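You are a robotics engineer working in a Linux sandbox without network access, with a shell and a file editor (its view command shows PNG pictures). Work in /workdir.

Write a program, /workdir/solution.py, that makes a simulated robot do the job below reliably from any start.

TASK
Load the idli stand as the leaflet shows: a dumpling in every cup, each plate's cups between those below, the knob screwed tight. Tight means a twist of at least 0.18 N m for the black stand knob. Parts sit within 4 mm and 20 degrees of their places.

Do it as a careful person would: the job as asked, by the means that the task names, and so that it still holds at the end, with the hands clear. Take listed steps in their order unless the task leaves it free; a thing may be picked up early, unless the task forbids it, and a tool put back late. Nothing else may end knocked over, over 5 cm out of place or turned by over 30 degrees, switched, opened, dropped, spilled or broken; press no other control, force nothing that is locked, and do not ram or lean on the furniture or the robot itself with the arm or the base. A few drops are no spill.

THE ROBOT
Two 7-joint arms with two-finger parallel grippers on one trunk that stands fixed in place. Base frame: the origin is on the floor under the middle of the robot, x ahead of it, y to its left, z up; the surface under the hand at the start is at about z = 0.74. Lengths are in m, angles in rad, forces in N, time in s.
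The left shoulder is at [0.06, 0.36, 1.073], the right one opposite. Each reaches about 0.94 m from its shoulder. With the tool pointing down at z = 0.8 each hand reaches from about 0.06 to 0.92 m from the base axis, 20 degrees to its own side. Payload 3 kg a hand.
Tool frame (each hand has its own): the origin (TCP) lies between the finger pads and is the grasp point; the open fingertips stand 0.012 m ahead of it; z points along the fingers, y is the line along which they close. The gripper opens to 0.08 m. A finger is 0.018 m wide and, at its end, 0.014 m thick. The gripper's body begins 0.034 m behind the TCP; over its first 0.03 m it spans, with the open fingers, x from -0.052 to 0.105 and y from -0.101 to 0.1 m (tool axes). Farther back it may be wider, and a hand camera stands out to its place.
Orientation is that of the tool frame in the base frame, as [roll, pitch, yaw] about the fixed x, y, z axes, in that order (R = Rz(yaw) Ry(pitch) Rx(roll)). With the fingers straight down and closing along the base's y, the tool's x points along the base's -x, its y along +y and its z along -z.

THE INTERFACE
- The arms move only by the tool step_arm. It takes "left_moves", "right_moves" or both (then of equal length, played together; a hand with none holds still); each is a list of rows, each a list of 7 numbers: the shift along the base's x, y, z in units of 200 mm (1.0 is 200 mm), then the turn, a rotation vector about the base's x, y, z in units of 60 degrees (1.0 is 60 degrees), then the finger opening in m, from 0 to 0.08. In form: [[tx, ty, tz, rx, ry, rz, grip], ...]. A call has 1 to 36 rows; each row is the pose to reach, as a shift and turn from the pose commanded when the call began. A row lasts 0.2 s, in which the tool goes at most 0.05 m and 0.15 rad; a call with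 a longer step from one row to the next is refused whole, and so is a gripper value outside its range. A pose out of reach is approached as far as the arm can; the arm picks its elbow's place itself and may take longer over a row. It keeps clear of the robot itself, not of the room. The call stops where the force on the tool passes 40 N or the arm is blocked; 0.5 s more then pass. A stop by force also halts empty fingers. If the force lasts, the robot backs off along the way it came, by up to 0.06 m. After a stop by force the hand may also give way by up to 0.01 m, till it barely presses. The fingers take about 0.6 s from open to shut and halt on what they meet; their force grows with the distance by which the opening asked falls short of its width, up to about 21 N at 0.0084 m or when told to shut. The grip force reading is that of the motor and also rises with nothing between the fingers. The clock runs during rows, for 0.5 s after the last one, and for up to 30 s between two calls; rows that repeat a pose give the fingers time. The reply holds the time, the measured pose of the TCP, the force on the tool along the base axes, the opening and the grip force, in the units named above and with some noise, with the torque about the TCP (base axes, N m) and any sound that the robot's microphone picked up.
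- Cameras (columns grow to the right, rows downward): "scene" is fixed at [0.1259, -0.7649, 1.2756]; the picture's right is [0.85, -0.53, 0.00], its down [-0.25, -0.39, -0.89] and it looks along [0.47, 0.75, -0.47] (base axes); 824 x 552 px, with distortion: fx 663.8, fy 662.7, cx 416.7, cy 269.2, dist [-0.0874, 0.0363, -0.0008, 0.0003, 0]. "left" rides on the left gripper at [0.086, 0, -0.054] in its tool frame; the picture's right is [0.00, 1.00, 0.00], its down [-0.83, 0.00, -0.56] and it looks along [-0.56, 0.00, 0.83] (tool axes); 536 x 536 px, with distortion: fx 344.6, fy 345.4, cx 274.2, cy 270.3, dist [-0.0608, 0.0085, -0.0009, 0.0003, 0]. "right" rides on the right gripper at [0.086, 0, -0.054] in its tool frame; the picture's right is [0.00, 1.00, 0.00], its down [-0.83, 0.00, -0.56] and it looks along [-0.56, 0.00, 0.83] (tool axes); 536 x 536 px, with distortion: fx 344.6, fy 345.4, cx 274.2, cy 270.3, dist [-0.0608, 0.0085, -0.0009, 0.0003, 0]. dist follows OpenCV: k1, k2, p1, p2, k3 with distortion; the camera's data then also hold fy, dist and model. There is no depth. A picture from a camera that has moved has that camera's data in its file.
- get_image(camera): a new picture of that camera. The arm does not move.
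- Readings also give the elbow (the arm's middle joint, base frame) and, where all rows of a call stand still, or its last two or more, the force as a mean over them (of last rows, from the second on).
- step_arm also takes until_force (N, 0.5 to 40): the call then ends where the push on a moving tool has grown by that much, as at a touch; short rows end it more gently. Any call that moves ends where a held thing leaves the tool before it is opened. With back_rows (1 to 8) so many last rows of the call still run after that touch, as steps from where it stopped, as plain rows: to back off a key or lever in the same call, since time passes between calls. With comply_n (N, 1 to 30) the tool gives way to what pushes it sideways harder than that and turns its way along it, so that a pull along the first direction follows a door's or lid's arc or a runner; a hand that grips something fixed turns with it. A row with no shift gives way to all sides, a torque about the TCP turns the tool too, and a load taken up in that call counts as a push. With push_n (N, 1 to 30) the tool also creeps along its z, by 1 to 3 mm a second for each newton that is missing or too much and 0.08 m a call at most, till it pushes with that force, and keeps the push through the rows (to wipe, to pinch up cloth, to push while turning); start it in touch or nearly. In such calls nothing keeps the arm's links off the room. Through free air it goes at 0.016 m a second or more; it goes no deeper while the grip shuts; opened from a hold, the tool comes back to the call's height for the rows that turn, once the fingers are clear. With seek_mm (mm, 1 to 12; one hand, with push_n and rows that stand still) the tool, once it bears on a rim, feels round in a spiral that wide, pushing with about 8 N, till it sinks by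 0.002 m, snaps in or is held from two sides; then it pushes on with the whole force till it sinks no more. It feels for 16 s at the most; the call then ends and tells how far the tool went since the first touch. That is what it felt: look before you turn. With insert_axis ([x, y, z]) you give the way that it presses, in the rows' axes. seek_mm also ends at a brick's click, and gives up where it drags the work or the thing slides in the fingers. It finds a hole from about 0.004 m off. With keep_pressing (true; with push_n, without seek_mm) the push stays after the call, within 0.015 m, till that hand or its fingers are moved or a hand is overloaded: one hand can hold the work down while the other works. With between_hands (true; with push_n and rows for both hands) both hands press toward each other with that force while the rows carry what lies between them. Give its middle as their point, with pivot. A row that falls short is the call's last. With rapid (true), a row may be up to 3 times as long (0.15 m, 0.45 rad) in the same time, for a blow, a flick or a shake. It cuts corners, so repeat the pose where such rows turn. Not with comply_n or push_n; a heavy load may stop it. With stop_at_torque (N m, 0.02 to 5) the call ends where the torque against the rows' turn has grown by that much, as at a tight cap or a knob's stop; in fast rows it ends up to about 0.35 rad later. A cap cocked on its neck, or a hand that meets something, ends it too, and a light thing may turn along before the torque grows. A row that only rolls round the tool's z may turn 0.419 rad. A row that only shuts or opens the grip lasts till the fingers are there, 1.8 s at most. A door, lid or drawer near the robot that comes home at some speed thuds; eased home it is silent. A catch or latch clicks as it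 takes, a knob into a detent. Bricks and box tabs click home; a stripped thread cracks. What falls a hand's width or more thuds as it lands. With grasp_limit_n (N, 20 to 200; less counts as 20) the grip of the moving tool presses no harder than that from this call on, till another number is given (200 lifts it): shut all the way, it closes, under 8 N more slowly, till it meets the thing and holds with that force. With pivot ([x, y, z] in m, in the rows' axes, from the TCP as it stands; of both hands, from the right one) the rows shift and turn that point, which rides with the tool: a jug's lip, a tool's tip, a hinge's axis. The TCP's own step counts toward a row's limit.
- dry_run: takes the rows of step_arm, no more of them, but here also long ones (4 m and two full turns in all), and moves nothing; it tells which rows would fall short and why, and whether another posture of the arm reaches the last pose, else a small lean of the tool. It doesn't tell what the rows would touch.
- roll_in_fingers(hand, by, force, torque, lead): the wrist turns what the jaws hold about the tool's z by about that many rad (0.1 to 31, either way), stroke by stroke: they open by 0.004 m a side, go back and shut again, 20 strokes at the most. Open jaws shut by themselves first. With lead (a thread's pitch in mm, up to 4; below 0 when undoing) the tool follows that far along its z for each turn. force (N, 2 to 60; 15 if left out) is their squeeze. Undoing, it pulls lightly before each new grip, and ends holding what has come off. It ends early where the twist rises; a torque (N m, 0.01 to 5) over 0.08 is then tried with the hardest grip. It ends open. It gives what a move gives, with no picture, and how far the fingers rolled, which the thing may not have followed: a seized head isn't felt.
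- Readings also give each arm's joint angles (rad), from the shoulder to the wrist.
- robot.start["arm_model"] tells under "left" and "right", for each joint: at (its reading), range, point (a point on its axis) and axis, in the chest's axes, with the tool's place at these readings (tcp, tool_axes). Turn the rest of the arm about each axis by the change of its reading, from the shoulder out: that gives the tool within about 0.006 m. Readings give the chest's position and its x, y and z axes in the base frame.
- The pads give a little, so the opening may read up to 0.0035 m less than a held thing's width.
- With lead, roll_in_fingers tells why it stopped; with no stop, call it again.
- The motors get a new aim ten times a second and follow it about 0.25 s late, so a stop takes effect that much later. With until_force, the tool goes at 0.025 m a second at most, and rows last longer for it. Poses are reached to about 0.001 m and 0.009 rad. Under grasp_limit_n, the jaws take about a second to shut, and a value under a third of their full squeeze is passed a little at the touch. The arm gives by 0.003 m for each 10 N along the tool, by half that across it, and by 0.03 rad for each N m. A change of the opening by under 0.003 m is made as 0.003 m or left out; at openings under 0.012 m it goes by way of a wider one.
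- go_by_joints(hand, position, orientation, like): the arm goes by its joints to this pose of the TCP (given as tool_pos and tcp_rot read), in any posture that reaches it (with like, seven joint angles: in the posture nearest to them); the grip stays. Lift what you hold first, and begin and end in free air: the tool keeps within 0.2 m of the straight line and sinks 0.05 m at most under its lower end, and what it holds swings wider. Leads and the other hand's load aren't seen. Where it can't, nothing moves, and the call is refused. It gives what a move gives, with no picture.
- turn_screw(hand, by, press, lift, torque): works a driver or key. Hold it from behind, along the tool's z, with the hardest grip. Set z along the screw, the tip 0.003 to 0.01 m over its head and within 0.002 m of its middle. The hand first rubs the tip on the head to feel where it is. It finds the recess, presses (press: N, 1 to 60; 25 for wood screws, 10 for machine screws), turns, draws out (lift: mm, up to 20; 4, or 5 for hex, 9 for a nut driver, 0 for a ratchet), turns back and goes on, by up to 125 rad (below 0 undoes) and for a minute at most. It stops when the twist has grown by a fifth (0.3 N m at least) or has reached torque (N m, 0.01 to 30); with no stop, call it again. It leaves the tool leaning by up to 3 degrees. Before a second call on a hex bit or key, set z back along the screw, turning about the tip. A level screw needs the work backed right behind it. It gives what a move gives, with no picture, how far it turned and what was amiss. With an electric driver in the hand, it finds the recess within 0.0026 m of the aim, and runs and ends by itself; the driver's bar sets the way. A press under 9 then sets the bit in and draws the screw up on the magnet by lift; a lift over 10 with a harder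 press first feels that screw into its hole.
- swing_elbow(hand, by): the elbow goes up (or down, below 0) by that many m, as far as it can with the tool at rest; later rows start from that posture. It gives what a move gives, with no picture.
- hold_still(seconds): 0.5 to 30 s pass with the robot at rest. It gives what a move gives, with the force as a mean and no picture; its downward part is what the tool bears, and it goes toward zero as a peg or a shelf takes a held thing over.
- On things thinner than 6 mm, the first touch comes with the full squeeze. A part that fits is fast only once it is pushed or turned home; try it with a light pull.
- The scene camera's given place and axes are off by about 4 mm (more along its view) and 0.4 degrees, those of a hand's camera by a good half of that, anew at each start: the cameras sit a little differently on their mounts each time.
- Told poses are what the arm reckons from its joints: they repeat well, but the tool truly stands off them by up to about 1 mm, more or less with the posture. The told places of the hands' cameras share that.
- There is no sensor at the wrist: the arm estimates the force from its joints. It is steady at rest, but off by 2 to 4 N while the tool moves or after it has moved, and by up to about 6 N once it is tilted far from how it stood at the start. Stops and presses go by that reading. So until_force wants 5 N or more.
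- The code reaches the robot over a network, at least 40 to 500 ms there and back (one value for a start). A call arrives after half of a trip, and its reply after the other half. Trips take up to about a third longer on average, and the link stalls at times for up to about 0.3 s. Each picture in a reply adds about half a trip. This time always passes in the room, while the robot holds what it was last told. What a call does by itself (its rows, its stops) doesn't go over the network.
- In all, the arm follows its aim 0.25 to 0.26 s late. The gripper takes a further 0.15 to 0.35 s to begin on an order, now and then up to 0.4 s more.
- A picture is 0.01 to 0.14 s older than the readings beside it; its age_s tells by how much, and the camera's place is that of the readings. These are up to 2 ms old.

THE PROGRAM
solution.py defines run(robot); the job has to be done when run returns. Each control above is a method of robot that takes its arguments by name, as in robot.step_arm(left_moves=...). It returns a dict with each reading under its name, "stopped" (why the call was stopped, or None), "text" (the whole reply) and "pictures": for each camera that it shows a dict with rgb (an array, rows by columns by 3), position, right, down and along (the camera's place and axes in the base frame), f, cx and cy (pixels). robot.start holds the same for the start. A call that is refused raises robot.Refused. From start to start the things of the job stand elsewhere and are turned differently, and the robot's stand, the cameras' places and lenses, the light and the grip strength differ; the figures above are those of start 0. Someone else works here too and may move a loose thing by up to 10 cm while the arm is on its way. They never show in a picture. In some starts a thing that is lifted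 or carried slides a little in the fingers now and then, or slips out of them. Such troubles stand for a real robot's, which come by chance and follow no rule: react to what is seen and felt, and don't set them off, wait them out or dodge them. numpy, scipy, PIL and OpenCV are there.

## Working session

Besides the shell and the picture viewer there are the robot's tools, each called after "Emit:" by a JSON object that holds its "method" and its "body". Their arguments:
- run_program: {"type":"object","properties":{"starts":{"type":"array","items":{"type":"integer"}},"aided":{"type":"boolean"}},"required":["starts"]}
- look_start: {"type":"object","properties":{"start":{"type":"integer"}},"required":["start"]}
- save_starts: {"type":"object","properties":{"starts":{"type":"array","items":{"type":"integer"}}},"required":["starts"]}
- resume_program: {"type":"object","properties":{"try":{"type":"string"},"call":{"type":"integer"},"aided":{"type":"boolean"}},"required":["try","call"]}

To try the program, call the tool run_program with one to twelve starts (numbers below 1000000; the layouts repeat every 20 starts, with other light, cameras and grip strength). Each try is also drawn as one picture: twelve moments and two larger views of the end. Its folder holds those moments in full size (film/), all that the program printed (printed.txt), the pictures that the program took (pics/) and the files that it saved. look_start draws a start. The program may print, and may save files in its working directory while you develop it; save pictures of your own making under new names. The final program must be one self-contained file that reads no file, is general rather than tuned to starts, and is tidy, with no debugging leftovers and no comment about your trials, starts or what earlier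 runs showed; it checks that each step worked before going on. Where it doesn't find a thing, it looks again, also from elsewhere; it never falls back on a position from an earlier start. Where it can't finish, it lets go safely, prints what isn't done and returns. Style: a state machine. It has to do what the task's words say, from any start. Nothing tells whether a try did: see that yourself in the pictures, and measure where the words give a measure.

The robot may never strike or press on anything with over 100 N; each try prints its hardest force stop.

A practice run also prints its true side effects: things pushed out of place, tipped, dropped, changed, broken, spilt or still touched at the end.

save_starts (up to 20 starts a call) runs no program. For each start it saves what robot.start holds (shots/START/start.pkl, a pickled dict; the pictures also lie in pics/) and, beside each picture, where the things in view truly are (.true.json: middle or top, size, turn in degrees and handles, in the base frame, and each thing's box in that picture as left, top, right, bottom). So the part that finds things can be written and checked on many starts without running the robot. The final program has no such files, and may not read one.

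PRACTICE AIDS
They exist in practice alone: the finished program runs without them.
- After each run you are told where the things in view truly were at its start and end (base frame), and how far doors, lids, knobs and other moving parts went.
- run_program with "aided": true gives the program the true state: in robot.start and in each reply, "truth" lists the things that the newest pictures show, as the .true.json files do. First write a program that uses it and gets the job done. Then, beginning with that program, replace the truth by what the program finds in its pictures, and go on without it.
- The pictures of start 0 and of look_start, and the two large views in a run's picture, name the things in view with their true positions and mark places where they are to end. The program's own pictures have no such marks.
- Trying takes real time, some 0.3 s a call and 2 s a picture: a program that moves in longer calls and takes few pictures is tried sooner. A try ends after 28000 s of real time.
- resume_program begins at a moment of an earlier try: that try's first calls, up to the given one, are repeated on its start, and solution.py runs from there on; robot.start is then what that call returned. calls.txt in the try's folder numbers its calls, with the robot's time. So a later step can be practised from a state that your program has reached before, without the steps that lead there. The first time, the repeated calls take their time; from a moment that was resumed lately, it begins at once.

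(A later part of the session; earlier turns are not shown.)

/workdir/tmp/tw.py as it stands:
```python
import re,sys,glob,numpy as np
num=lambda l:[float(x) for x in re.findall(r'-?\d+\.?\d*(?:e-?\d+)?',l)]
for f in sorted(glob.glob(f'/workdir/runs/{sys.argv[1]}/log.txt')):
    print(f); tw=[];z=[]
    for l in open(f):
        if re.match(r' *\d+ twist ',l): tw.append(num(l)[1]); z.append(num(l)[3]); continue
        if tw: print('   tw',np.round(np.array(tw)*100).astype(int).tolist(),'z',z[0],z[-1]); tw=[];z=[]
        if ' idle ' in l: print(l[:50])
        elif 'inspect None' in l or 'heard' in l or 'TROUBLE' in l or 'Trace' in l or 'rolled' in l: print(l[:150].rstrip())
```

Emit:
{"method": "run_program", "body": {"starts": [27,103,40,41,42,43,44,45,46,47,48,49]}}

```text
start 27: the program ran to its end; ended at 1537 s after 658 calls; force stops 0; side effects: none; picture: runs/053_start27/film.png
truly, at the start (base frame, m): idli stand middle [0.492, 0.068, 0.826], turned -100.0 degrees; idli plate middle [0.433, 0.435, 0.756], turned -92.0 degrees; rice dumpling middle [0.482, 0.306, 0.761], turned -92.0 degrees; rice dumpling middle [0.557, 0.304, 0.761], turned -42.0 degrees; rice dumpling middle [0.632, 0.302, 0.761], turned 8.0 degrees; steel spacer middle [0.392, 0.307, 0.754], turned -92.0 degrees; idli plate middle [0.423, -0.302, 0.756], turned -69.0 degrees; rice dumpling middle [0.461, -0.17, 0.761], turned -64.0 degrees; rice dumpling middle [0.536, -0.162, 0.761], turned -14.0 degrees; rice dumpling middle [0.61, -0.154, 0.761], turned 36.0 degrees; steel spacer middle [0.371, -0.178, 0.754], turned -84.0 degrees; idli plate middle [0.607, 0.43, 0.756], turned -62.0 degrees; rice dumpling middle [0.48, 0.237, 0.761], turned -52.0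 degrees; rice dumpling middle [0.555, 0.234, 0.761], turned -2.0 degrees; rice dumpling middle [0.63, 0.232, 0.761], turned 48.0 degrees; steel spacer middle [0.623, 0.146, 0.75], turned -19.0 degrees
truly, at the end (base frame, m): idli stand middle [0.491, 0.073, 0.826], turned -105.0 degrees; idli plate middle [0.49, 0.073, 0.77], turned -96.0 degrees; rice dumpling middle [0.464, 0.037, 0.857], turned -137.0 degrees; rice dumpling middle [0.507, 0.031, 0.897], turned -27.0 degrees; idli plate middle [0.491, 0.072, 0.89], turned -39.0 degrees; rice dumpling middle [0.519, 0.107, 0.897], turned -51.0 degrees; rice dumpling middle [0.474, 0.112, 0.857], turned 40.0 degrees; rice dumpling middle [0.448, 0.078, 0.897], turned 48.0 degrees; idli plate middle [0.49, 0.072, 0.85], turned -98.0 degrees; idli plate middle [0.49, 0.073, 0.81], turned -36.0 degrees; black stand knob middle [0.491, 0.073, 0.916], turned -120.0 degrees; red tray middle [0.518, 0.358, 0.746], turned -92.0 degrees
approach: no spacer is seen where it can be gripped

start 103: the program ran to its end; ended at 1305 s after 684 calls; force stops 0; side effects: none; picture: runs/053_start103/film.png
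truly, at the start (base frame, m): idli stand middle [0.538, 0.02, 0.826], turned -100.0 degrees; idli plate middle [0.402, 0.369, 0.756], turned -89.0 degrees; rice dumpling middle [0.455, 0.243, 0.761], turned -89.0 degrees; rice dumpling middle [0.53, 0.243, 0.761], turned -39.0 degrees; rice dumpling middle [0.605, 0.244, 0.761], turned 11.0 degrees; steel spacer middle [0.365, 0.24, 0.754], turned -89.0 degrees; idli plate middle [0.42, -0.328, 0.756], turned -79.0 degrees; rice dumpling middle [0.481, -0.205, 0.761], turned -74.0 degrees; rice dumpling middle [0.556, -0.211, 0.761], turned -24.0 degrees; rice dumpling middle [0.63, -0.216, 0.761], turned 26.0 degrees; steel spacer middle [0.391, -0.197, 0.754], turned -94.0 degrees; idli plate middle [0.576, 0.371, 0.756], turned -59.0 degrees; rice dumpling middle [0.456, 0.173, 0.761], turned -49.0 degrees; rice dumpling middle [0.531, 0.173, 0.761], turned 1.0 degrees; rice dumpling middle [0.606, 0.174, 0.761], turned 51.0 degrees; steel spacer middle [0.441, 0.033, 0.75], turned 165.0 degrees
truly, at the end (base frame, m): idli stand middle [0.54, 0.024, 0.826], turned -116.0 degrees; idli plate middle [0.541, 0.024, 0.81], turned -162.0 degrees; rice dumpling middle [0.5, 0.033, 0.897], turned -128.0 degrees; rice dumpling middle [0.511, -0.008, 0.857], turned -175.0 degrees; rice dumpling middle [0.553, -0.019, 0.897], turned -38.0 degrees; idli plate middle [0.541, 0.024, 0.89], turned -43.0 degrees; rice dumpling middle [0.528, 0.065, 0.857], turned 34.0 degrees; rice dumpling middle [0.57, 0.055, 0.897], turned 37.0 degrees; idli plate middle [0.541, 0.024, 0.77], turned -101.0 degrees; rice dumpling middle [0.527, 0.066, 0.777], turned 129.0 degrees; idli plate middle [0.541, 0.024, 0.85], turned -102.0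 degrees; rice dumpling middle [0.498, 0.033, 0.817], turned 63.0 degrees; black stand knob middle [0.54, 0.024, 0.916], turned 105.0 degrees; red tray middle [0.49, 0.296, 0.746], turned -89.0 degrees; red tray middle [0.512, -0.261, 0.746], turned -94.0 degrees
grip: the right arm stopped: stopped in row 4 (right hand): the held thing left the tool; the commanded pose is now the measured one
approach: the spacer is not where it was

start 40: the program ran to its end; ended at 1378 s after 664 calls; force stops 0; side effects: none; picture: runs/053_start40/film.png
truly, at the start (base frame, m): idli stand middle [0.54, 0.061, 0.826], turned -84.0 degrees; idli plate middle [0.47, 0.426, 0.756], turned -90.0 degrees; rice dumpling middle [0.522, 0.299, 0.761], turned -90.0 degrees; rice dumpling middle [0.597, 0.299, 0.761], turned -40.0 degrees; rice dumpling middle [0.672, 0.299, 0.761], turned 10.0 degrees; steel spacer middle [0.432, 0.297, 0.754], turned -90.0 degrees; idli plate middle [0.47, -0.286, 0.756], turned -75.0 degrees; rice dumpling middle [0.522, -0.159, 0.761], turned -70.0 degrees; rice dumpling middle [0.597, -0.159, 0.761], turned -20.0 degrees; rice dumpling middle [0.672, -0.159, 0.761], turned 30.0 degrees; steel spacer middle [0.432, -0.157, 0.754], turned -90.0 degrees; idli plate middle [0.644, 0.426, 0.756], turned -60.0 degrees; rice dumpling middle [0.522, 0.229, 0.761], turned -50.0 degrees; rice dumpling middle [0.597, 0.229, 0.761], turned 0.0 degrees; rice dumpling middle [0.672, 0.229, 0.761], turned 50.0 degrees; steel spacer middle [0.437, 0.146, 0.75], turned 112.0 degrees
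truly, at the end (base frame, m): idli plate middle [0.541, 0.06, 0.77], turned -90.0 degrees; rice dumpling middle [0.52, 0.099, 0.857], turned 73.0 degrees; rice dumpling middle [0.562, 0.022, 0.897], turned -85.0 degrees; rice dumpling middle [0.501, 0.061, 0.897], turned -28.0 degrees; idli plate middle [0.541, 0.06, 0.81], turned -150.0 degrees; rice dumpling middle [0.566, 0.098, 0.897], turned 67.0 degrees; idli plate middle [0.542, 0.06, 0.89], turned -152.0 degrees; rice dumpling middle [0.52, 0.022, 0.857], turned -17.0 degrees; idli plate middle [0.541, 0.06, 0.85], turned -91.0 degrees; black stand knob middle [0.541, 0.06, 0.916], turned 142.0 degrees; red tray middle [0.557, 0.352, 0.746], turned -90.0 degrees
tighten: the knob is not tight yet

start 41: the program ran to its end; ended at 1427 s after 618 calls; force stops 0; side effects: none; picture: runs/053_start41/film.png
truly, at the start (base frame, m): idli stand middle [0.596, 0.13, 0.826], turned -105.0 degrees; idli plate middle [0.478, 0.471, 0.756], turned -90.0 degrees; rice dumpling middle [0.529, 0.344, 0.761], turned -90.0 degrees; rice dumpling middle [0.604, 0.344, 0.761], turned -40.0 degrees; rice dumpling middle [0.679, 0.344, 0.761], turned 10.0 degrees; steel spacer middle [0.439, 0.342, 0.754], turned -90.0 degrees; idli plate middle [0.47, -0.24, 0.756], turned -73.0 degrees; rice dumpling middle [0.518, -0.112, 0.761], turned -68.0 degrees; rice dumpling middle [0.593, -0.11, 0.761], turned -18.0 degrees; rice dumpling middle [0.668, -0.108, 0.761], turned 32.0 degrees; steel spacer middle [0.428, -0.112, 0.754], turned -88.0 degrees; idli plate middle [0.652, 0.471, 0.756], turned -60.0 degrees; rice dumpling middle [0.529, 0.274, 0.761], turned -50.0 degrees; rice dumpling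 middle [0.604, 0.274, 0.761], turned 0.0 degrees; rice dumpling middle [0.679, 0.274, 0.761], turned 50.0 degrees; steel spacer middle [0.484, 0.068, 0.75], turned -144.0 degrees
truly, at the end (base frame, m): idli stand middle [0.6, 0.13, 0.826], turned -109.0 degrees; idli plate middle [0.6, 0.13, 0.81], turned -41.0 degrees; rice dumpling middle [0.571, 0.097, 0.857], turned 169.0 degrees; rice dumpling middle [0.643, 0.121, 0.857], turned -71.0 degrees; rice dumpling middle [0.586, 0.169, 0.857], turned 93.0 degrees; idli plate middle [0.6, 0.131, 0.89], turned -163.0 degrees; rice dumpling middle [0.629, 0.163, 0.897], turned 96.0 degrees; rice dumpling middle [0.558, 0.14, 0.897], turned -71.0 degrees; rice dumpling middle [0.613, 0.091, 0.897], turned 134.0 degrees; idli plate middle [0.599, 0.13, 0.77], turned -96.0 degrees; rice dumpling middle [0.581, 0.17, 0.777], turned -93.0 degrees; idli plate middle [0.6, 0.13, 0.85], turned 18.0 degrees; rice dumpling middle [0.628, 0.162, 0.817], turned -2.0 degrees; rice dumpling middle [0.558, 0.139, 0.817], turned 165.0 degrees; rice dumpling middle [0.614, 0.089, 0.817], turned -125.0 degrees; red tray middle [0.564, 0.397, 0.746], turned -90.0 degrees

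start 42: the program ran to its end; ended at 1244 s after 661 calls; force stops 0; side effects: none; picture: runs/053_start42/film.png
truly, at the start (base frame, m): idli stand middle [0.514, 0.046, 0.826], turned -90.0 degrees; idli plate middle [0.42, 0.425, 0.756], turned -89.0 degrees; rice dumpling middle [0.474, 0.299, 0.761], turned -89.0 degrees; rice dumpling middle [0.549, 0.3, 0.761], turned -39.0 degrees; rice dumpling middle [0.624, 0.301, 0.761], turned 11.0 degrees; steel spacer middle [0.384, 0.296, 0.754], turned -89.0 degrees; idli plate middle [0.422, -0.294, 0.756], turned -73.0 degrees; rice dumpling middle [0.47, -0.165, 0.761], turned -68.0 degrees; rice dumpling middle [0.545, -0.163, 0.761], turned -18.0 degrees; rice dumpling middle [0.62, -0.161, 0.761], turned 32.0 degrees; steel spacer middle [0.38, -0.166, 0.754], turned -88.0 degrees; idli plate middle [0.594, 0.428, 0.756], turned -59.0 degrees; rice dumpling middle [0.486, 0.212, 0.761], turned 123.0 degrees; rice dumpling middle [0.55, 0.23, 0.761], turned 1.0 degrees; rice dumpling middle [0.621, 0.218, 0.761], turned 36.0 degrees; steel spacer middle [0.41, 0.055, 0.75], turned 136.0 degrees
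truly, at the end (base frame, m): idli stand middle [0.515, 0.044, 0.826], turned -94.0 degrees; idli plate middle [0.515, 0.044, 0.89], turned -36.0 degrees; rice dumpling middle [0.533, 0.004, 0.897], turned -115.0 degrees; rice dumpling middle [0.473, 0.048, 0.897], turned -75.0 degrees; rice dumpling middle [0.542, 0.079, 0.897], turned 35.0 degrees; idli plate middle [0.515, 0.044, 0.81], turned -35.0 degrees; rice dumpling middle [0.497, 0.085, 0.857], turned -49.0 degrees; rice dumpling middle [0.488, 0.008, 0.857], turned -139.0 degrees; idli plate middle [0.515, 0.044, 0.85], turned -96.0 degrees; rice dumpling middle [0.472, 0.047, 0.817], turned -100.0 degrees; idli plate middle [0.515, 0.044, 0.77], turned 146.0 degrees; rice dumpling middle [0.496, 0.083, 0.777], turned 2.0 degrees; black stand knob middle [0.515, 0.044, 0.916], turned 23.0 degrees; red tray middle [0.509, 0.353, 0.746], turned -89.0 degrees
approach: the spacer is not where it was

start 43: the program ran to its end; ended at 1192 s after 591 calls; force stops 0; side effects: none; picture: runs/053_start43/film.png
truly, at the start (base frame, m): idli stand middle [0.538, 0.02, 0.826], turned -100.0 degrees; idli plate middle [0.402, 0.369, 0.756], turned -89.0 degrees; rice dumpling middle [0.455, 0.243, 0.761], turned -89.0 degrees; rice dumpling middle [0.53, 0.244, 0.761], turned -39.0 degrees; rice dumpling middle [0.605, 0.244, 0.761], turned 11.0 degrees; steel spacer middle [0.365, 0.24, 0.754], turned -89.0 degrees; idli plate middle [0.42, -0.328, 0.756], turned -79.0 degrees; rice dumpling middle [0.481, -0.205, 0.761], turned -74.0 degrees; rice dumpling middle [0.556, -0.211, 0.761], turned -24.0 degrees; rice dumpling middle [0.63, -0.216, 0.761], turned 26.0 degrees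; steel spacer middle [0.391, -0.197, 0.754], turned -94.0 degrees; idli plate middle [0.576, 0.371, 0.756], turned -59.0 degrees; rice dumpling middle [0.456, 0.173, 0.761], turned -49.0 degrees; rice dumpling middle [0.531, 0.174, 0.761], turned 1.0 degrees; rice dumpling middle [0.606, 0.174, 0.761], turned 51.0 degrees; steel spacer middle [0.441, 0.033, 0.75], turned 165.0 degrees
truly, at the end (base frame, m): idli stand middle [0.534, 0.022, 0.826], turned -102.0 degrees; idli plate middle [0.534, 0.022, 0.89], turned -140.0 degrees; rice dumpling middle [0.492, 0.015, 0.897], turned -109.0 degrees; rice dumpling middle [0.519, -0.02, 0.857], turned -103.0 degrees; rice dumpling middle [0.562, -0.011, 0.897], turned -24.0 degrees; idli plate middle [0.534, 0.022, 0.85], turned -80.0 degrees; rice dumpling middle [0.506, 0.055, 0.857], turned 57.0 degrees; rice dumpling middle [0.549, 0.063, 0.897], turned 52.0 degrees; idli plate middle [0.534, 0.022, 0.77], turned -80.0 degrees; rice dumpling middle [0.507, 0.055, 0.777], turned 148.0 degrees; idli plate middle [0.534, 0.022, 0.81], turned -20.0 degrees; rice dumpling middle [0.549, 0.062, 0.817], turned 98.0 degrees; rice dumpling middle [0.492, 0.014, 0.817], turned -158.0 degrees; black stand knob middle [0.534, 0.022, 0.916], turned -145.0 degrees; red tray middle [0.49, 0.296, 0.746], turned -89.0 degrees; red tray middle [0.512, -0.261, 0.746], turned -94.0 degrees

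start 44: the program ran to its end; ended at 1399 s after 717 calls; force stops 0; side effects: none; picture: runs/053_start44/film.png
truly, at the start (base frame, m): idli stand middle [0.485, 0.162, 0.826], turned -93.0 degrees; idli plate middle [0.37, 0.526, 0.756], turned -90.0 degrees; rice dumpling middle [0.422, 0.399, 0.761], turned -90.0 degrees; rice dumpling middle [0.497, 0.399, 0.761], turned -40.0 degrees; rice dumpling middle [0.572, 0.399, 0.761], turned 10.0 degrees; steel spacer middle [0.332, 0.397, 0.754], turned -90.0 degrees; idli plate middle [0.368, -0.18, 0.756], turned -73.0 degrees; rice dumpling middle [0.417, -0.052, 0.761], turned -68.0 degrees; rice dumpling middle [0.492, -0.05, 0.761], turned -18.0 degrees; rice dumpling middle [0.567, -0.048, 0.761], turned 32.0 degrees; steel spacer middle [0.327, -0.052, 0.754], turned -88.0 degrees; idli plate middle [0.544, 0.526, 0.756], turned -60.0 degrees; rice dumpling middle [0.422, 0.329, 0.761], turned -50.0 degrees; rice dumpling middle [0.497, 0.329, 0.761], turned 0.0 degrees; rice dumpling middle [0.572, 0.329, 0.761], turned 50.0 degrees; steel spacer middle [0.383, 0.256, 0.75], turned 165.0 degrees
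truly, at the end (base frame, m): idli stand middle [0.482, 0.167, 0.826], turned -96.0 degrees; idli plate middle [0.483, 0.167, 0.89], turned -152.0 degrees; rice dumpling middle [0.44, 0.169, 0.897], turned -122.0 degrees; rice dumpling middle [0.504, 0.129, 0.897], turned -76.0 degrees; rice dumpling middle [0.507, 0.205, 0.897], turned 32.0 degrees; idli plate middle [0.482, 0.167, 0.85], turned -94.0 degrees; rice dumpling middle [0.464, 0.207, 0.857], turned 51.0 degrees; rice dumpling middle [0.458, 0.13, 0.857], turned -151.0 degrees; idli plate middle [0.482, 0.167, 0.81], turned -154.0 degrees; rice dumpling middle [0.501, 0.128, 0.817], turned -77.0 degrees; rice dumpling middle [0.439, 0.169, 0.817], turned 33.0 degrees; idli plate middle [0.482, 0.167, 0.77], turned -93.0 degrees; rice dumpling middle [0.458, 0.129, 0.777], turned 144.0 degrees; black stand knob middle [0.482, 0.167, 0.916], turned -138.0 degrees; red tray middle [0.457, 0.452, 0.746], turned -90.0 degrees
grip: the right arm stopped: stopped in row 8 (right hand): the held thing left the tool; the commanded pose is now the measured one
grip: the left arm stopped: stopped in row 6 (left hand): the held thing left the tool; the commanded pose is now the measured one

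start 45: the program ran to its end; ended at 1158 s after 603 calls; force stops 0; side effects: none; picture: runs/053_start45/film.png
truly, at the start (base frame, m): idli stand middle [0.487, 0.059, 0.826], turned -94.0 degrees; idli plate middle [0.37, 0.426, 0.756], turned -90.0 degrees; rice dumpling middle [0.422, 0.299, 0.761], turned -90.0 degrees; rice dumpling middle [0.497, 0.299, 0.761], turned -40.0 degrees; rice dumpling middle [0.572, 0.299, 0.761], turned 10.0 degrees; steel spacer middle [0.332, 0.297, 0.754], turned -90.0 degrees; idli plate middle [0.382, -0.289, 0.756], turned -74.0 degrees; rice dumpling middle [0.433, -0.161, 0.761], turned -69.0 degrees; rice dumpling middle [0.508, -0.161, 0.761], turned -19.0 degrees; rice dumpling middle [0.583, -0.16, 0.761], turned 31.0 degrees; steel spacer middle [0.343, -0.16, 0.754], turned -89.0 degrees; idli plate middle [0.544, 0.426, 0.756], turned -60.0 degrees; rice dumpling middle [0.404, 0.218, 0.761], turned -48.0 degrees; rice dumpling middle [0.495, 0.21, 0.761], turned -25.0 degrees; rice dumpling middle [0.572, 0.229, 0.761], turned 50.0 degrees; steel spacer middle [0.371, 0.081, 0.75], turned 46.0 degrees
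truly, at the end (base frame, m): idli stand middle [0.486, 0.06, 0.826], turned -99.0 degrees; idli plate middle [0.486, 0.06, 0.89], turned -156.0 degrees; rice dumpling middle [0.505, 0.02, 0.897], turned -116.0 degrees; rice dumpling middle [0.443, 0.065, 0.897], turned -76.0 degrees; rice dumpling middle [0.511, 0.094, 0.897], turned -81.0 degrees; idli plate middle [0.486, 0.06, 0.85], turned -95.0 degrees; rice dumpling middle [0.467, 0.1, 0.857], turned -20.0 degrees; rice dumpling middle [0.529, 0.056, 0.857], turned -20.0 degrees; rice dumpling middle [0.46, 0.024, 0.857], turned -140.0 degrees; idli plate middle [0.486, 0.06, 0.77], turned -95.0 degrees; rice dumpling middle [0.505, 0.02, 0.817], turned -115.0 degrees; rice dumpling middle [0.442, 0.064, 0.817], turned -135.0 degrees; idli plate middle [0.486, 0.06, 0.81], turned -35.0 degrees; rice dumpling middle [0.462, 0.023, 0.777], turned -20.0 degrees; black stand knob middle [0.486, 0.06, 0.916], turned -142.0 degrees; red tray middle [0.457, 0.352, 0.746], turned -90.0 degrees

start 46: the program ran to its end; ended at 1178 s after 597 calls; force stops 0; side effects: none; picture: runs/053_start46/film.png
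truly, at the start (base frame, m): idli stand middle [0.553, -0.052, 0.826], turned -96.0 degrees; idli plate middle [0.45, 0.328, 0.756], turned -88.0 degrees; rice dumpling middle [0.506, 0.202, 0.761], turned -88.0 degrees; rice dumpling middle [0.581, 0.205, 0.761], turned -38.0 degrees; rice dumpling middle [0.656, 0.207, 0.761], turned 12.0 degrees; steel spacer middle [0.416, 0.198, 0.754], turned -88.0 degrees; idli plate middle [0.477, -0.381, 0.756], turned -77.0 degrees; rice dumpling middle [0.533, -0.256, 0.761], turned -72.0 degrees; rice dumpling middle [0.608, -0.258, 0.761], turned -22.0 degrees; rice dumpling middle [0.683, -0.261, 0.761], turned 28.0 degrees; steel spacer middle [0.443, -0.251, 0.754], turned -92.0 degrees; idli plate middle [0.624, 0.333, 0.756], turned -58.0 degrees; rice dumpling middle [0.525, 0.126, 0.761], turned -27.0 degrees; rice dumpling middle [0.583, 0.135, 0.761], turned 2.0 degrees; rice dumpling middle [0.658, 0.137, 0.761], turned 52.0 degrees; steel spacer middle [0.443, 0.166, 0.754], turned -97.0 degrees
truly, at the end (base frame, m): idli stand middle [0.606, -0.073, 0.826], turned -96.0 degrees; idli plate middle [0.606, -0.073, 0.89], turned -24.0 degrees; rice dumpling middle [0.631, -0.109, 0.897], turned 84.0 degrees; rice dumpling middle [0.562, -0.078, 0.897], turned -52.0 degrees; rice dumpling middle [0.623, -0.033, 0.897], turned -59.0 degrees; idli plate middle [0.605, -0.073, 0.81], turned -144.0 degrees; rice dumpling middle [0.622, -0.033, 0.817], turned 18.0 degrees; rice dumpling middle [0.631, -0.108, 0.817], turned -94.0 degrees; rice dumpling middle [0.563, -0.078, 0.817], turned 171.0 degrees; idli plate middle [0.606, -0.073, 0.85], turned -84.0 degrees; rice dumpling middle [0.579, -0.039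, 0.857], turned 153.0 degrees; rice dumpling middle [0.587, -0.113, 0.857], turned -172.0 degrees; idli plate middle [0.605, -0.073, 0.77], turned 35.0 degrees; rice dumpling middle [0.581, -0.036, 0.777], turned -14.0 degrees; rice dumpling middle [0.587, -0.113, 0.777], turned -153.0 degrees; black stand knob middle [0.606, -0.073, 0.916], turned -118.0 degrees

start 47: the program ran to its end; ended at 1281 s after 690 calls; force stops 0; side effects: none; picture: runs/053_start47/film.png
truly, at the start (base frame, m): idli stand middle [0.492, 0.068, 0.826], turned -100.0 degrees; idli plate middle [0.434, 0.435, 0.756], turned -92.0 degrees; rice dumpling middle [0.482, 0.306, 0.761], turned -92.0 degrees; rice dumpling middle [0.557, 0.304, 0.761], turned -42.0 degrees; rice dumpling middle [0.632, 0.302, 0.761], turned 8.0 degrees; steel spacer middle [0.392, 0.307, 0.754], turned -92.0 degrees; idli plate middle [0.423, -0.302, 0.756], turned -69.0 degrees; rice dumpling middle [0.461, -0.17, 0.761], turned -64.0 degrees; rice dumpling middle [0.536, -0.162, 0.761], turned -14.0 degrees; rice dumpling middle [0.61, -0.155, 0.761], turned 36.0 degrees; steel spacer middle [0.371, -0.178, 0.754], turned -84.0 degrees; idli plate middle [0.608, 0.43, 0.756], turned -62.0 degrees; rice dumpling middle [0.48, 0.236, 0.761], turned -52.0 degrees; rice dumpling middle [0.555, 0.234, 0.761], turned -2.0 degrees; rice dumpling middle [0.63, 0.232, 0.761], turned 48.0 degrees; steel spacer middle [0.623, 0.145, 0.75], turned -19.0 degrees
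truly, at the end (base frame, m): idli stand middle [0.498, 0.063, 0.826], turned -103.0 degrees; idli plate middle [0.499, 0.063, 0.77], turned -95.0 degrees; rice dumpling middle [0.474, 0.028, 0.857], turned 174.0 degrees; rice dumpling middle [0.483, 0.105, 0.857], turned 43.0 degrees; rice dumpling middle [0.511, 0.022, 0.897], turned -30.0 degrees; steel spacer middle [0.498, 0.064, 0.832], turned -97.0 degrees; idli plate middle [0.498, 0.063, 0.89], turned -44.0 degrees; rice dumpling middle [0.528, 0.094, 0.897], turned -49.0 degrees; rice dumpling middle [0.518, 0.023, 0.817], turned -77.0 degrees; rice dumpling middle [0.457, 0.074, 0.897], turned 39.0 degrees; steel spacer middle [0.498, 0.064, 0.792], turned -76.0 degrees; idli plate middle [0.498, 0.063, 0.85], turned -97.0 degrees; rice dumpling middle [0.543, 0.059, 0.777], turned -54.0 degrees; rice dumpling middle [0.474, 0.027, 0.777], turned -129.0 degrees; rice dumpling middle [0.542, 0.057, 0.857], turned -21.0 degrees; steel spacer middle [0.499, 0.064, 0.872], turned -26.0 degrees
grip: the fingers met something on the way down to the spacer

start 48: the program ran to its end; ended at 1330 s after 618 calls; force stops 0; side effects: none; picture: runs/053_start48/film.png
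truly, at the start (base frame, m): idli stand middle [0.548, -0.006, 0.826], turned -101.0 degrees; idli plate middle [0.42, 0.376, 0.756], turned -90.0 degrees; rice dumpling middle [0.472, 0.249, 0.761], turned -90.0 degrees; rice dumpling middle [0.547, 0.249, 0.761], turned -40.0 degrees; rice dumpling middle [0.622, 0.249, 0.761], turned 10.0 degrees; steel spacer middle [0.382, 0.247, 0.754], turned -90.0 degrees; idli plate middle [0.42, -0.336, 0.756], turned -75.0 degrees; rice dumpling middle [0.472, -0.209, 0.761], turned -70.0 degrees; rice dumpling middle [0.547, -0.209, 0.761], turned -20.0 degrees; rice dumpling middle [0.622, -0.209, 0.761], turned 30.0 degrees; steel spacer middle [0.382, -0.207, 0.754], turned -90.0 degrees; idli plate middle [0.594, 0.376, 0.756], turned -60.0 degrees; rice dumpling middle [0.472, 0.179, 0.761], turned -50.0 degrees; rice dumpling middle [0.547, 0.179, 0.761], turned 0.0 degrees; rice dumpling middle [0.622, 0.179, 0.761], turned 50.0 degrees; steel spacer middle [0.399, 0.0, 0.75], turned 125.0 degrees
truly, at the end (base frame, m): idli stand middle [0.61, 0.02, 0.826], turned -104.0 degrees; idli plate middle [0.61, 0.019, 0.85], turned -106.0 degrees; rice dumpling middle [0.643, 0.05, 0.897], turned -64.0 degrees; rice dumpling middle [0.579, -0.012, 0.857], turned -93.0 degrees; idli plate middle [0.61, 0.02, 0.89], turned -168.0 degrees; rice dumpling middle [0.619, -0.022, 0.897], turned -18.0 degrees; rice dumpling middle [0.57, 0.034, 0.897], turned -17.0 degrees; idli plate middle [0.61, 0.02, 0.77], turned -104.0 degrees; idli plate middle [0.61, 0.02, 0.81], turned -45.0 degrees; black stand knob middle [0.61, 0.02, 0.916], turned -120.0 degrees; red tray middle [0.507, 0.302, 0.746], turned -90.0 degrees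; red tray middle [0.507, -0.262, 0.746], turned -90.0 degrees
grip: the right arm stopped: stopped in row 6 (right hand): the held thing left the tool; the commanded pose is now the measured one

start 49: the program ran to its end; ended at 1441 s after 615 calls; force stops 0; side effects: none; picture: runs/053_start49/film.png
truly, at the start (base frame, m): idli stand middle [0.592, 0.066, 0.826], turned -86.0 degrees; idli plate middle [0.461, 0.431, 0.756], turned -91.0 degrees; rice dumpling middle [0.512, 0.304, 0.761], turned -91.0 degrees; rice dumpling middle [0.587, 0.303, 0.761], turned -41.0 degrees; rice dumpling middle [0.662, 0.302, 0.761], turned 9.0 degrees; steel spacer middle [0.422, 0.303, 0.754], turned -91.0 degrees; idli plate middle [0.47, -0.286, 0.756], turned -75.0 degrees; rice dumpling middle [0.522, -0.159, 0.761], turned -70.0 degrees; rice dumpling middle [0.597, -0.159, 0.761], turned -20.0 degrees; rice dumpling middle [0.672, -0.159, 0.761], turned 30.0 degrees; steel spacer middle [0.432, -0.157, 0.754], turned -90.0 degrees; idli plate middle [0.635, 0.43, 0.756], turned -61.0 degrees; rice dumpling middle [0.509, 0.247, 0.761], turned -73.0 degrees; rice dumpling middle [0.587, 0.233, 0.761], turned -1.0 degrees; rice dumpling middle [0.662, 0.232, 0.761], turned 49.0 degrees; steel spacer middle [0.448, 0.083, 0.75], turned -26.0 degrees
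truly, at the end (base frame, m): idli stand middle [0.594, 0.065, 0.826], turned -88.0 degrees; idli plate middle [0.594, 0.065, 0.85], turned -93.0 degrees; rice dumpling middle [0.617, 0.101, 0.897], turned -56.0 degrees; rice dumpling middle [0.613, 0.026, 0.897], turned -18.0 degrees; idli plate middle [0.594, 0.065, 0.89], turned -33.0 degrees; rice dumpling middle [0.569, 0.028, 0.857], turned 110.0 degrees; rice dumpling middle [0.574, 0.105, 0.857], turned 47.0 degrees; rice dumpling middle [0.551, 0.067, 0.897], turned 52.0 degrees; idli plate middle [0.593, 0.065, 0.77], turned -93.0 degrees; idli plate middle [0.594, 0.066, 0.81], turned -33.0 degrees; black stand knob middle [0.594, 0.065, 0.916], turned -130.0 degrees; red tray middle [0.548, 0.357, 0.746], turned -91.0 degrees
approach: the spacer is not where it was
```

```bash
cd /workdir && python tmp/sum.py 053 2>&1 | head -150; python tmp/tw.py '053_*'
```

```text
== 053_start103 cpu 293
 plate yaws [5.2, 5.2, 5.0, 5.3]
 pokes 8
 dumpling gaps [36.1, 35.3, 36.1, 36.4, 36.1, 36.1, 36.4, 36.1, 36.1, 36.1, 36.1, 36.1] force 0.0 1.6
 wedge peaks [7.3, 9.5, 7.3, 3.1, 6.1, 3.8, 1.9, 7.1, 4.4, 8.2, 5.8, 3.6, 3.8, 3.1]
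 held 0.3885 0.7986 squeeze [38.8]
 twist n 27 mean8 [-0.0, 0.01, 0.05, 0.12, 0.2] 0.2902 z 931.4 930.8
    194   ! grip step_arm stopped in row 4 (right hand): the held thing left the tool; the commanded pose is now the measured one [] [([0.1, -1.8, -0.5], 0.0, 30.5, 0.839)]
    194 TROUBLE grip: the right arm stopped: stopped in row 4 (right hand): the held thing left the tool; the commanded pose is now the measured one
    318 TROUBLE approach: the spacer is not where it was
== 053_start27 cpu 259
 plate yaws [-0.3, -0.2, -0.9, -2.4]
 pokes 11
 dumpling gaps [35.4, 35.5, 36.2, 36.4, 36.4, 36.2, 36.4, 36.2, 36.0, 36.4, 36.2, 36.2] force 0.2 2.5
 wedge peaks [7.4, 8.3, 8.6, 2.6, 7.6, 5.3, 2.6, 6.0, 5.3, 3.9, 6.4, 4.1, 2.8]
 held 0.4776 0.7379 squeeze [41.0]
 twist n 22 mean8 [0.11, 0.14, 0.17, 0.22] 0.2634 z 931.5 931.6
    401 TROUBLE approach: no spacer is seen where it can be gripped
== 053_start40 cpu 231
 plate yaws [11.4, 11.8, 11.6, 11.6]
 pokes 8
 dumpling gaps [36.3, 35.5, 36.3, 35.5, 35.5, 35.5, 35.9, 35.5, 35.5, 36.3, 35.5, 35.5] force 0.1 1.6
 wedge peaks [4.3, 4.1, 2.8, 3.9, 1.2, 2.4, 0.9, 2.8, 3.6, 3.1, 1.5, 3.9]
 held 0.3437 0.7682 squeeze [20.5]
 twist n 35 mean8 [0.09, 0.1, 0.11, 0.11, 0.15, 0.16, 0.23] 0.2578 z 930.8 927.5
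    583 TROUBLE tighten: the knob is not tight yet
== 053_start41 cpu 214
 plate yaws [-0.7, -5.9, -6.1, -6.2]
 pokes 8
 dumpling gaps [35.7, 36.3, 36.3, 36.3, 36.3, 36.3, 35.7, 36.3, 36.0, 36.0, 36.0, 36.3] force 0.2 1.4
 wedge peaks [8.3, 8.0, 4.0, 2.9, 4.8, 3.1, 4.0, 6.7, 4.4, 3.2, 5.3, 1.6, 2.0]
 held 0.3413 0.7722 squeeze [40.7]
 twist n 26 mean8 [0.01, -0.03, 0.01, 0.06, 0.17] 0.2792 z 930.7 929.8
== 053_start42 cpu 255
 plate yaws [-0.2, -1.6, -1.3, -1.1]
 pokes 8
 dumpling gaps [35.4, 36.1, 36.1, 36.3, 36.3, 36.1, 36.1, 36.1, 36.1, 36.1, 36.8, 36.3] force 0.5 2.7
 wedge peaks [8.9, 6.6, 6.5, 3.2, 2.4, 6.8, 4.7, 9.3, 7.1, 8.8, 1.6, 3.3, 3.5, 7.5, 2.6]
 held 0.4339 0.6246 squeeze [36.4]
 twist n 21 mean8 [0.02, 0.07, 0.2, 0.25] 0.2672 z 931.3 931.1
    289 TROUBLE approach: the spacer is not where it was
== 053_start43 cpu 213
 plate yaws [12.2, 12.4, 13.5, 13.3]
 pokes 8
 dumpling gaps [35.5, 35.2, 35.2, 35.2, 35.2, 35.2, 35.5, 35.2, 35.2, 35.2, 35.2, 35.2] force 0.3 1.7
 wedge peaks [4.5, 4.7, 3.2, 6.0, 2.6, 4.6, 3.2, 3.9, 3.8, 3.6, 3.4, 3.8]
 held 0.4821 0.8171 squeeze [34.0]
 twist n 22 mean8 [0.02, 0.1, 0.17, 0.22] 0.2747 z 930.4 929.5
== 053_start44 cpu 278
 plate yaws [0.1, -0.1, -0.0, -0.5]
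 pokes 12
 dumpling gaps [35.7, 35.3, 36.0, 36.3, 36.0, 36.3, 36.3, 36.0, 36.3, 36.3, 36.3, 36.3] force 0.2 4.1
 wedge peaks [7.7, 7.8, 8.5, 7.5, 2.9, 2.9, 6.4, 5.9, 3.3, 6.5, 2.7, 5.2, 6.3]
 held 0.2758 0.6748 squeeze [42.7]
 twist n 21 mean8 [0.03, 0.1, 0.19, 0.25] 0.2662 z 931.1 930.6
     57   ! grip step_arm stopped in row 8 (right hand): the held thing left the tool; the commanded pose is now the measured one ['heard: thud'] [([-0.1, 1.0, -0.2], 0.0, 33.4, 0.9618)]
     57 TROUBLE grip: the right arm stopped: stopped in row 8 (right hand): the held thing left the tool; the commanded pose is now the measured one
    347   ! grip step_arm stopped in row 6 (left hand): the held thing left the tool; the commanded pose is now the measured one [] [([-0.6, 0.9, 0.7], 0.0, 29.7, 0.9026)]
    347 TROUBLE grip: the left arm stopped: stopped in row 6 (left hand): the held thing left the tool; the commanded pose is now the measured one
== 053_start45 cpu 212
 plate yaws [-0.2, -0.1, -0.1, 0.0]
 pokes 8
 dumpling gaps [35.1, 35.4, 35.4, 35.4, 35.4, 35.4, 35.9, 35.1, 35.4, 35.4, 35.4, 35.4] force 0.4 1.4
 wedge peaks [5.1, 6.7, 6.1, 5.5, 5.2, 2.8, 3.5, 4.1, 3.8, 3.1, 3.7, 4.4]
 held 0.4891 0.7789 squeeze [31.6]
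 twist n 24 mean8 [0.05, 0.11, 0.18, 0.22, 0.26] 0.2602 z 929.7 928.1
== 053_start46 cpu 213
 plate yaws [8.4, 9.6, 9.7, 10.1]
 pokes 8
 dumpling gaps [35.8, 35.8, 35.8, 36.2, 36.2, 36.2, 36.2, 36.5, 36.2, 35.8, 36.5, 36.2] force 0.3 3.0
 wedge peaks [4.5, 9.1, 6.0, 2.6, 4.8, 5.1, 3.1, 3.0, 7.4, 4.2, 7.5, 6.2, 4.3]
 held 0.4722 0.8049 squeeze [35.5]
 twist n 13 mean8 [0.1, 0.21] 0.2514 z 931.1 930.8
== 053_start47 cpu 267
 plate yaws [-0.0, -3.3, -0.7, -10.7]
 pokes 16
 dumpling gaps [35.3, 35.6, 36.1, 36.2, 36.1, 36.1, 35.9, 36.2, 36.1, 36.0, 36.2, 36.1] force 0.4 1.6
 wedge peaks [4.7, 8.1, 6.8, 1.7, 2.3, 3.3, 3.2, 0.2, 3.9, 3.7, 7.5, 2.3, 3.0]
 held 0.4427 0.6864 squeeze [39.6]
 twist n 23 mean8 [0.14, 0.19, 0.24, 0.19] 0.1886 z 930.0 928.8
    168   ! grip step_arm stopped in row 3 (left hand): the arm was blocked (forearm on something outside); the commanded pose is now the measured one [] [([0.8, -1.1, -2.2], 0.0324, 0.1, 0.7894)]
    169   ! grip step_arm stopped in row 3 (left hand): the arm was blocked (forearm on something outside); the commanded pose is now the measured one [] [([0.0, -0.9, -2.2], 0.0324, 0.1, 0.79)]
    169 TROUBLE grip: the fingers met something on the way down to the spacer
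== 053_start48 cpu 251
 plate yaws [-12.0, -12.3, -13.2, -14.0]
 pokes 8
 dumpling gaps [35.4, 35.4, 35.7, 36.0, 35.4, 35.4, 36.0, 35.4, 35.4, 35.4, 35.4, 35.1] force 0.4 2.1
 wedge peaks [2.9, 3.0, 6.3, 3.3, 3.4, 3.1, 1.7, 3.0, 2.7, 4.4, 3.7, 2.8]
 held 0.3936 0.7365 squeeze [24.9]
 twist n 17 mean8 [0.15, 0.16, 0.23] 0.2528 z 931.0 928.0
    293   ! grip step_arm stopped in row 6 (right hand): the held thing left the tool; the commanded pose is now the measured one [] [([0.4, -1.6, -0.3], 0.0, 19.7, 0.8903)]
    293 TROUBLE grip: the right arm stopped: stopped in row 6 (right hand): the held thing left the tool; the commanded pose is now the measured one
== 053_start49 cpu 247
 plate yaws [-0.1, -0.2, 0.2, 0.5]
 pokes 8
 dumpling gaps [35.5, 35.5, 35.5, 36.2, 35.5, 35.5, 35.8, 35.2, 35.5, 35.2, 35.5, 35.5] force 0.7 1.5
 wedge peaks [3.0, 3.5, 4.4, 3.5, 4.1, 5.8, 3.7, 4.8, 4.7, 3.7, 3.3, 4.7]
 held 0.4283 0.8065 squeeze [21.1]
 twist n 21 mean8 [0.11, 0.14, 0.2, 0.25] 0.2517 z 929.9 927.5
    274 TROUBLE approach: the spacer is not where it was
/workdir/runs/053_start103/log.txt
 194 TROUBLE grip: the right arm stopped: stopped in row 4 (right hand): the held thing left the tool; the commanded pose is now the measured one
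 218 inspect None dz -0.5887 yaw 5.353 at [537 19.1] [0.843] [0.784 0.899 0.761] off [0.54 0.5 1.47] collar 0.7729 knob -0.04453 1111
 318 TROUBLE approach: the spacer is not where it was
 338 inspect None dz -0.5612 yaw -54.8 at [538 19.6] [0.81] [0.818 0.831 0.898] off [0.648 1.5 0.166] collar 0.04993 knob 0.1619 1110
 610 rolled [539 22.3 932] the twist at the wrist rose to the torque asked for
 613 inspect None dz -1.271 yaw 63.34 at [539 22.2] [0.802] [0.639 0.9 0.787] off [0.531 0.874 2.3] collar 0.1171 knob 0.8178 1111
 645 idle right 90 0.007333 0.06223 [0.03 0.09 0.0
   tw [-8, 6, -7, -3, 9, 3, 2, -7, -6, -9, 3, 10, 13, 17, 8, 2, 24, 7, 11, 8, 20, 31, 37, 17, 40, 32, 45] z 931.4 930.8
 683 inspect None dz -1.187 yaw 47.18 at [540 24] [0.827] [0.715 0.896 0.786] off [0.669 1.17 1.91] collar 0.07116 knob 0.8325 1111
/workdir/runs/053_start27/log.txt
 401 TROUBLE approach: no spacer is seen where it can be gripped
 420 inspect None dz -0.6868 yaw -1.122 at [486 68.8] [0.903] [0.804 0.871 0.774] off [0.891 0.605 1.89] collar 0.09064 knob 0.1817 1110
 589 rolled [489 71 933] the twist at the wrist rose to the torque asked for
 592 inspect None dz -1.193 yaw 57.1 at [490 70.7] [0.761] [0.767 0.881 0.769] off [1.08 1.01 1.55] collar 0.007128 knob 0.806 1111
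 624 idle right 95 0.005333 0.03862 [0.03 0.01 -0.
   tw [7, 11, 9, 5, 8, 14, 15, 17, 15, 13, 14, 15, 15, 19, 21, 22, 18, 17, 28, 33, 29, 39] z 931.5 931.6
 657 inspect None dz -1.283 yaw 50.83 at [492 71.4] [0.786] [0.67 0.894 0.77] off [1.57 1.1 1.69] collar -0.02483 knob 0.8152 1111
/workdir/runs/053_start40/log.txt
 521 rolled [539 59.4 930] the twist at the wrist rose to the torque asked for
 524 inspect None dz -1.481 yaw -49.92 at [538 59.1] [0.812] [0.884 0.788 0.758] off [0.278 1.61 2.23] collar 0.01425 knob 0.7883 1111
 556 idle right 95 -0.02133 0.07619 [-0.03 -0.03 -
   tw [15, 10, -1, 13, -6, 21, 13, 8, 16, 15, 3, 11, 6, 16, 14, 6, 20, 12, 11, 5] z 930.8 926.0
 583 TROUBLE tighten: the knob is not tight yet
 605 inspect None dz -0.9316 yaw -52.08 at [540 59.8] [0.765] [0.563 0.807 0.879] off [1.02 1.38 2.17] collar -0.09944 knob 0.8076 1111
 637 idle left 20 0.06467 0.08531 [0.25 0.28 0.18 
   tw [-1, 14, 27, 20, 20, 20, 6, 26, 18, 18, 36, 42, 19, 24, 27] z 929.5 927.5
 663 inspect None dz -0.6927 yaw -61.75 at [542 59.8] [0.794] [0.721 0.791 0.877] off [1.05 1.6 2.29] collar -0.04897 knob 0.8373 1111
/workdir/runs/053_start41/log.txt
 544 rolled [599 128 933] the twist at the wrist rose to the torque asked for
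 547 inspect None dz -0.5971 yaw -67.18 at [599 129] [0.782] [0.734 0.736 0.84] off [1.43 0.872 0.848] collar 0.00487 knob 0.7598 1111
 579 idle right 95 0.08333 0.06715 [0.01 0.19 0.12
   tw [0, 5, -6, 17, -3, -4, 2, -4, -7, -9, 3, -1, -3, 4, 18, 4, -3, -3, 12, 21, 26, 23, 26, 33, 40, 45] z 930.7 929.8
 616 inspect None dz -0.6641 yaw -72.5 at [601 130] [0.804] [0.749 0.741 0.852] off [1.37 0.759 0.918] collar -0.03224 knob 0.7665 1111
/workdir/runs/053_start42/log.txt
 289 TROUBLE approach: the spacer is not where it was
 309 inspect None dz -0.8473 yaw 58.89 at [515 46.3] [0.779] [0.833 0.9 0.778] off [0.613 1 1.14] collar 0.2211 knob 0.1953 1110
 591 rolled [514 45.2 933] the twist at the wrist rose to the torque asked for
 594 inspect None dz -0.8193 yaw 57.06 at [513 44.3] [0.803] [0.838 0.542 0.517] off [1 0.53 0.568] collar 0.1093 knob 0.8021 1111
 596 inspect None dz -0.9299 yaw 57.09 at [514 45.3] [0.761] [0.791 0.885 0.684] off [0.296 1.02 1.79] collar -0.02473 knob 0.7993 1111
 628 idle left 15 0.01033 0.0603 [0.11 0.03 0.01 0
   tw [10, 11, 0, -7, -7, -3, -1, 11, 14, 12, 7, 25, 26, 24, 25, 30, 27, 19, 22, 26, 41] z 931.3 931.1
 660 inspect None dz -0.9916 yaw 54.07 at [515 43.9] [0.757] [0.81 0.891 0.706] off [0.517 0.887 2.14] collar 0.02424 knob 0.8005 1111
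/workdir/runs/053_start43/log.txt
 522 rolled [534 19.8 933] the twist at the wrist rose to the torque asked for
 525 inspect None dz -1.191 yaw -47.16 at [534 20.5] [0.762] [0.864 0.691 0.702] off [0.805 1.18 0.539] collar -0.04101 knob 0.816 1111
 557 idle right 90 0.09033 0.05063 [0.11 0.16 0.2 
   tw [4, -3, 2, -3, 4, 2, 1, 13, 17, 7, 23, 17, 15, 11, 28, 22, 23, 25, 28, 23, 37, 34] z 930.4 929.5
 590 inspect None dz -0.9593 yaw -50.17 at [534 21.9] [0.799] [0.688 0.753 0.894] off [0.522 1.22 0.0287] collar 0.2758 knob 0.811 1111
/workdir/runs/053_start44/log.txt
  57   ! grip step_arm stopped in row 8 (right hand): the held thing left the tool; the commanded pose is now the measured one ['heard: thud'] [([-0.1
  57 TROUBLE grip: the right arm stopped: stopped in row 8 (right hand): the held thing left the tool; the commanded pose is now the measured one
 347 TROUBLE grip: the left arm stopped: stopped in row 6 (left hand): the held thing left the tool; the commanded pose is now the measured one
 370 inspect None dz -0.7013 yaw -60.28 at [482 164] [0.773] [0.73 0.759 0.855] off [0.47 0.906 0.484] collar 0.2805 knob 0.1564 1110
 648 rolled [481 165 932] the twist at the wrist rose to the torque asked for
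 651 inspect None dz -0.6477 yaw -58.95 at [481 165] [0.757] [0.67 0.634 0.856] off [1.43 2.08 0.324] collar 0.1153 knob 0.7485 1111
 683 idle right 105 0.02133 0.09247 [0.1 0.12 0.05
   tw [-7, 1, 3, 8, 11, 5, 5, 3, 6, 13, 14, 24, 24, 22, 18, 29, 25, 24, 23, 33, 40] z 931.1 930.6
 715 inspect None dz -1.216 yaw -61.81 at [483 167] [0.765] [0.668 0.698 0.867] off [1.06 2.04 1.02] collar 0.1227 knob 0.7765 1111
/workdir/runs/053_start45/log.txt
 531 rolled [485 58.6 931] the twist at the wrist rose to the torque asked for
 534 inspect None dz -1.134 yaw -62.55 at [485 59.2] [0.808] [0.889 0.676 0.762] off [1.53 1.07 0.487] collar -0.08187 knob 0.8242 1111
 566 idle right 95 -0.1227 0.08374 [0.06 0.02 -0.0
   tw [10, 9, -9, 1, 9, 11, -1, 6, 9, 19, 18, 13, 16, 24, 28, 16, 14, 24, 19, 31, 40, 24, 26, 28] z 929.7 928.1
 601 inspect None dz -0.8453 yaw -65.62 at [487 59.7] [0.789] [0.787 0.617 0.882] off [1.36 1.22 0.701] collar 0.08792 knob 0.7655 1111
/workdir/runs/053_start46/log.txt
 537 rolled [603 -72.2 934] the twist at the wrist rose to the torque asked for
 540 inspect None dz -0.6773 yaw 67.75 at [603 -72.9] [0.8] [0.832 0.568 0.644] off [1.77 0.244 0.21] collar -0.009073 knob 0.8341 1111
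 572 idle left 15 0.03733 0.05767 [0.06 0.06 0.03 
   tw [5, 3, 7, 3, 7, 10, 20, 19, 17, 24, 39, 31, 39] z 931.1 930.8
 596 inspect None dz -0.5817 yaw 65.83 at [605 -74] [0.827] [0.81 0.908 0.685] off [1.48 0.717 1.83] collar 0.01943 knob 0.8076 1111
/workdir/runs/053_start47/log.txt
 169 TROUBLE grip: the fingers met something on the way down to the spacer
 189 inspect None dz -1.114 yaw -2.822 at [496 64.1] [0.737] [0.788 0.78 0.895] off [1.76 0.727 0.816] collar 0.02689 knob 0.2236 1110
 620 rolled [496 61.9 932] the twist at the wrist rose to the torque asked for
 623 inspect None dz -1.712 yaw 47.74 at [498 63.2] [0.739] [0.777 0.662 0.887] off [1.34 2.06 0.357] collar -0.1171 knob 0.7917 1111
 655 idle right 95 -0.03733 0.06623 [-0.01 -0.03 -
   tw [11, 19, 13, 15, 13, 17, 10, 18, 21, 26, 23, 29, 27, 20, 28, 23, 22, 7, 13, 13, 17, 26, 32] z 930.0 928.8
 689 inspect None dz -2.015 yaw 43.77 at [498 62] [0.788] [0.76 0.891 0.739] off [0.762 0.836 0.953] collar 0.05697 knob 0.7764 1111
/workdir/runs/053_start48/log.txt
 293 TROUBLE grip: the right arm stopped: stopped in row 6 (right hand): the held thing left the tool; the commanded pose is now the measured one
 317 inspect None dz -1.05 yaw 47.27 at [608 20.2] [0.811] [0.828 0.894 0.809] off [1.23 0.955 1.19] collar 0.7726 knob 0.1702 1111
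 553 rolled [608 18.5 932] the twist at the wrist rose to the torque asked for
 556 inspect None dz -1.368 yaw -75.77 at [609 19.4] [0.815] [0.784 0.793 0.885] off [0.84 1.88 0.184] collar -0.02307 knob 0.8245 1111
 588 idle right 85 -0.064 0.07477 [-0.09 -0.01 -0.
   tw [12, 12, 10, 6, 15, 16, 20, 24, 16, 7, 18, 9, 21, 33, 42, 36, 33] z 931.0 928.0
 616 inspect None dz -1.118 yaw -77.64 at [611 20.5] [0.819] [0.788 0.759 0.887] off [0.497 1.9 0.663] collar 0.1008 knob 0.8109 1111
/workdir/runs/053_start49/log.txt
 274 TROUBLE approach: the spacer is not where it was
 294 inspect None dz -1.023 yaw 60.01 at [592 65.4] [0.785] [0.824 0.88 0.751] off [1.33 0.783 2.39] collar 0.1817 knob 0.1482 1110
 547 rolled [593 64.5 932] the twist at the wrist rose to the torque asked for
 550 inspect None dz -1.098 yaw 60.06 at [592 63.8] [0.811] [0.762 0.812 0.892] off [0.52 0.853 1.41] collar 0.01879 knob 0.8307 1111
 582 idle right 90 0.022 0.07565 [0.17 0.03 0.03 -
   tw [4, 2, 15, 17, 28, 6, 10, 9, 20, 23, 5, 14, 24, 18, 28, 30, 25, 16, 24, 34, 28] z 929.9 927.5
 614 inspect None dz -1.748 yaw 57.46 at [594 64.6] [0.813] [0.652 0.866 0.78] off [0.473 0.548 1.92] collar -0.03813 knob 0.8286 1111
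```

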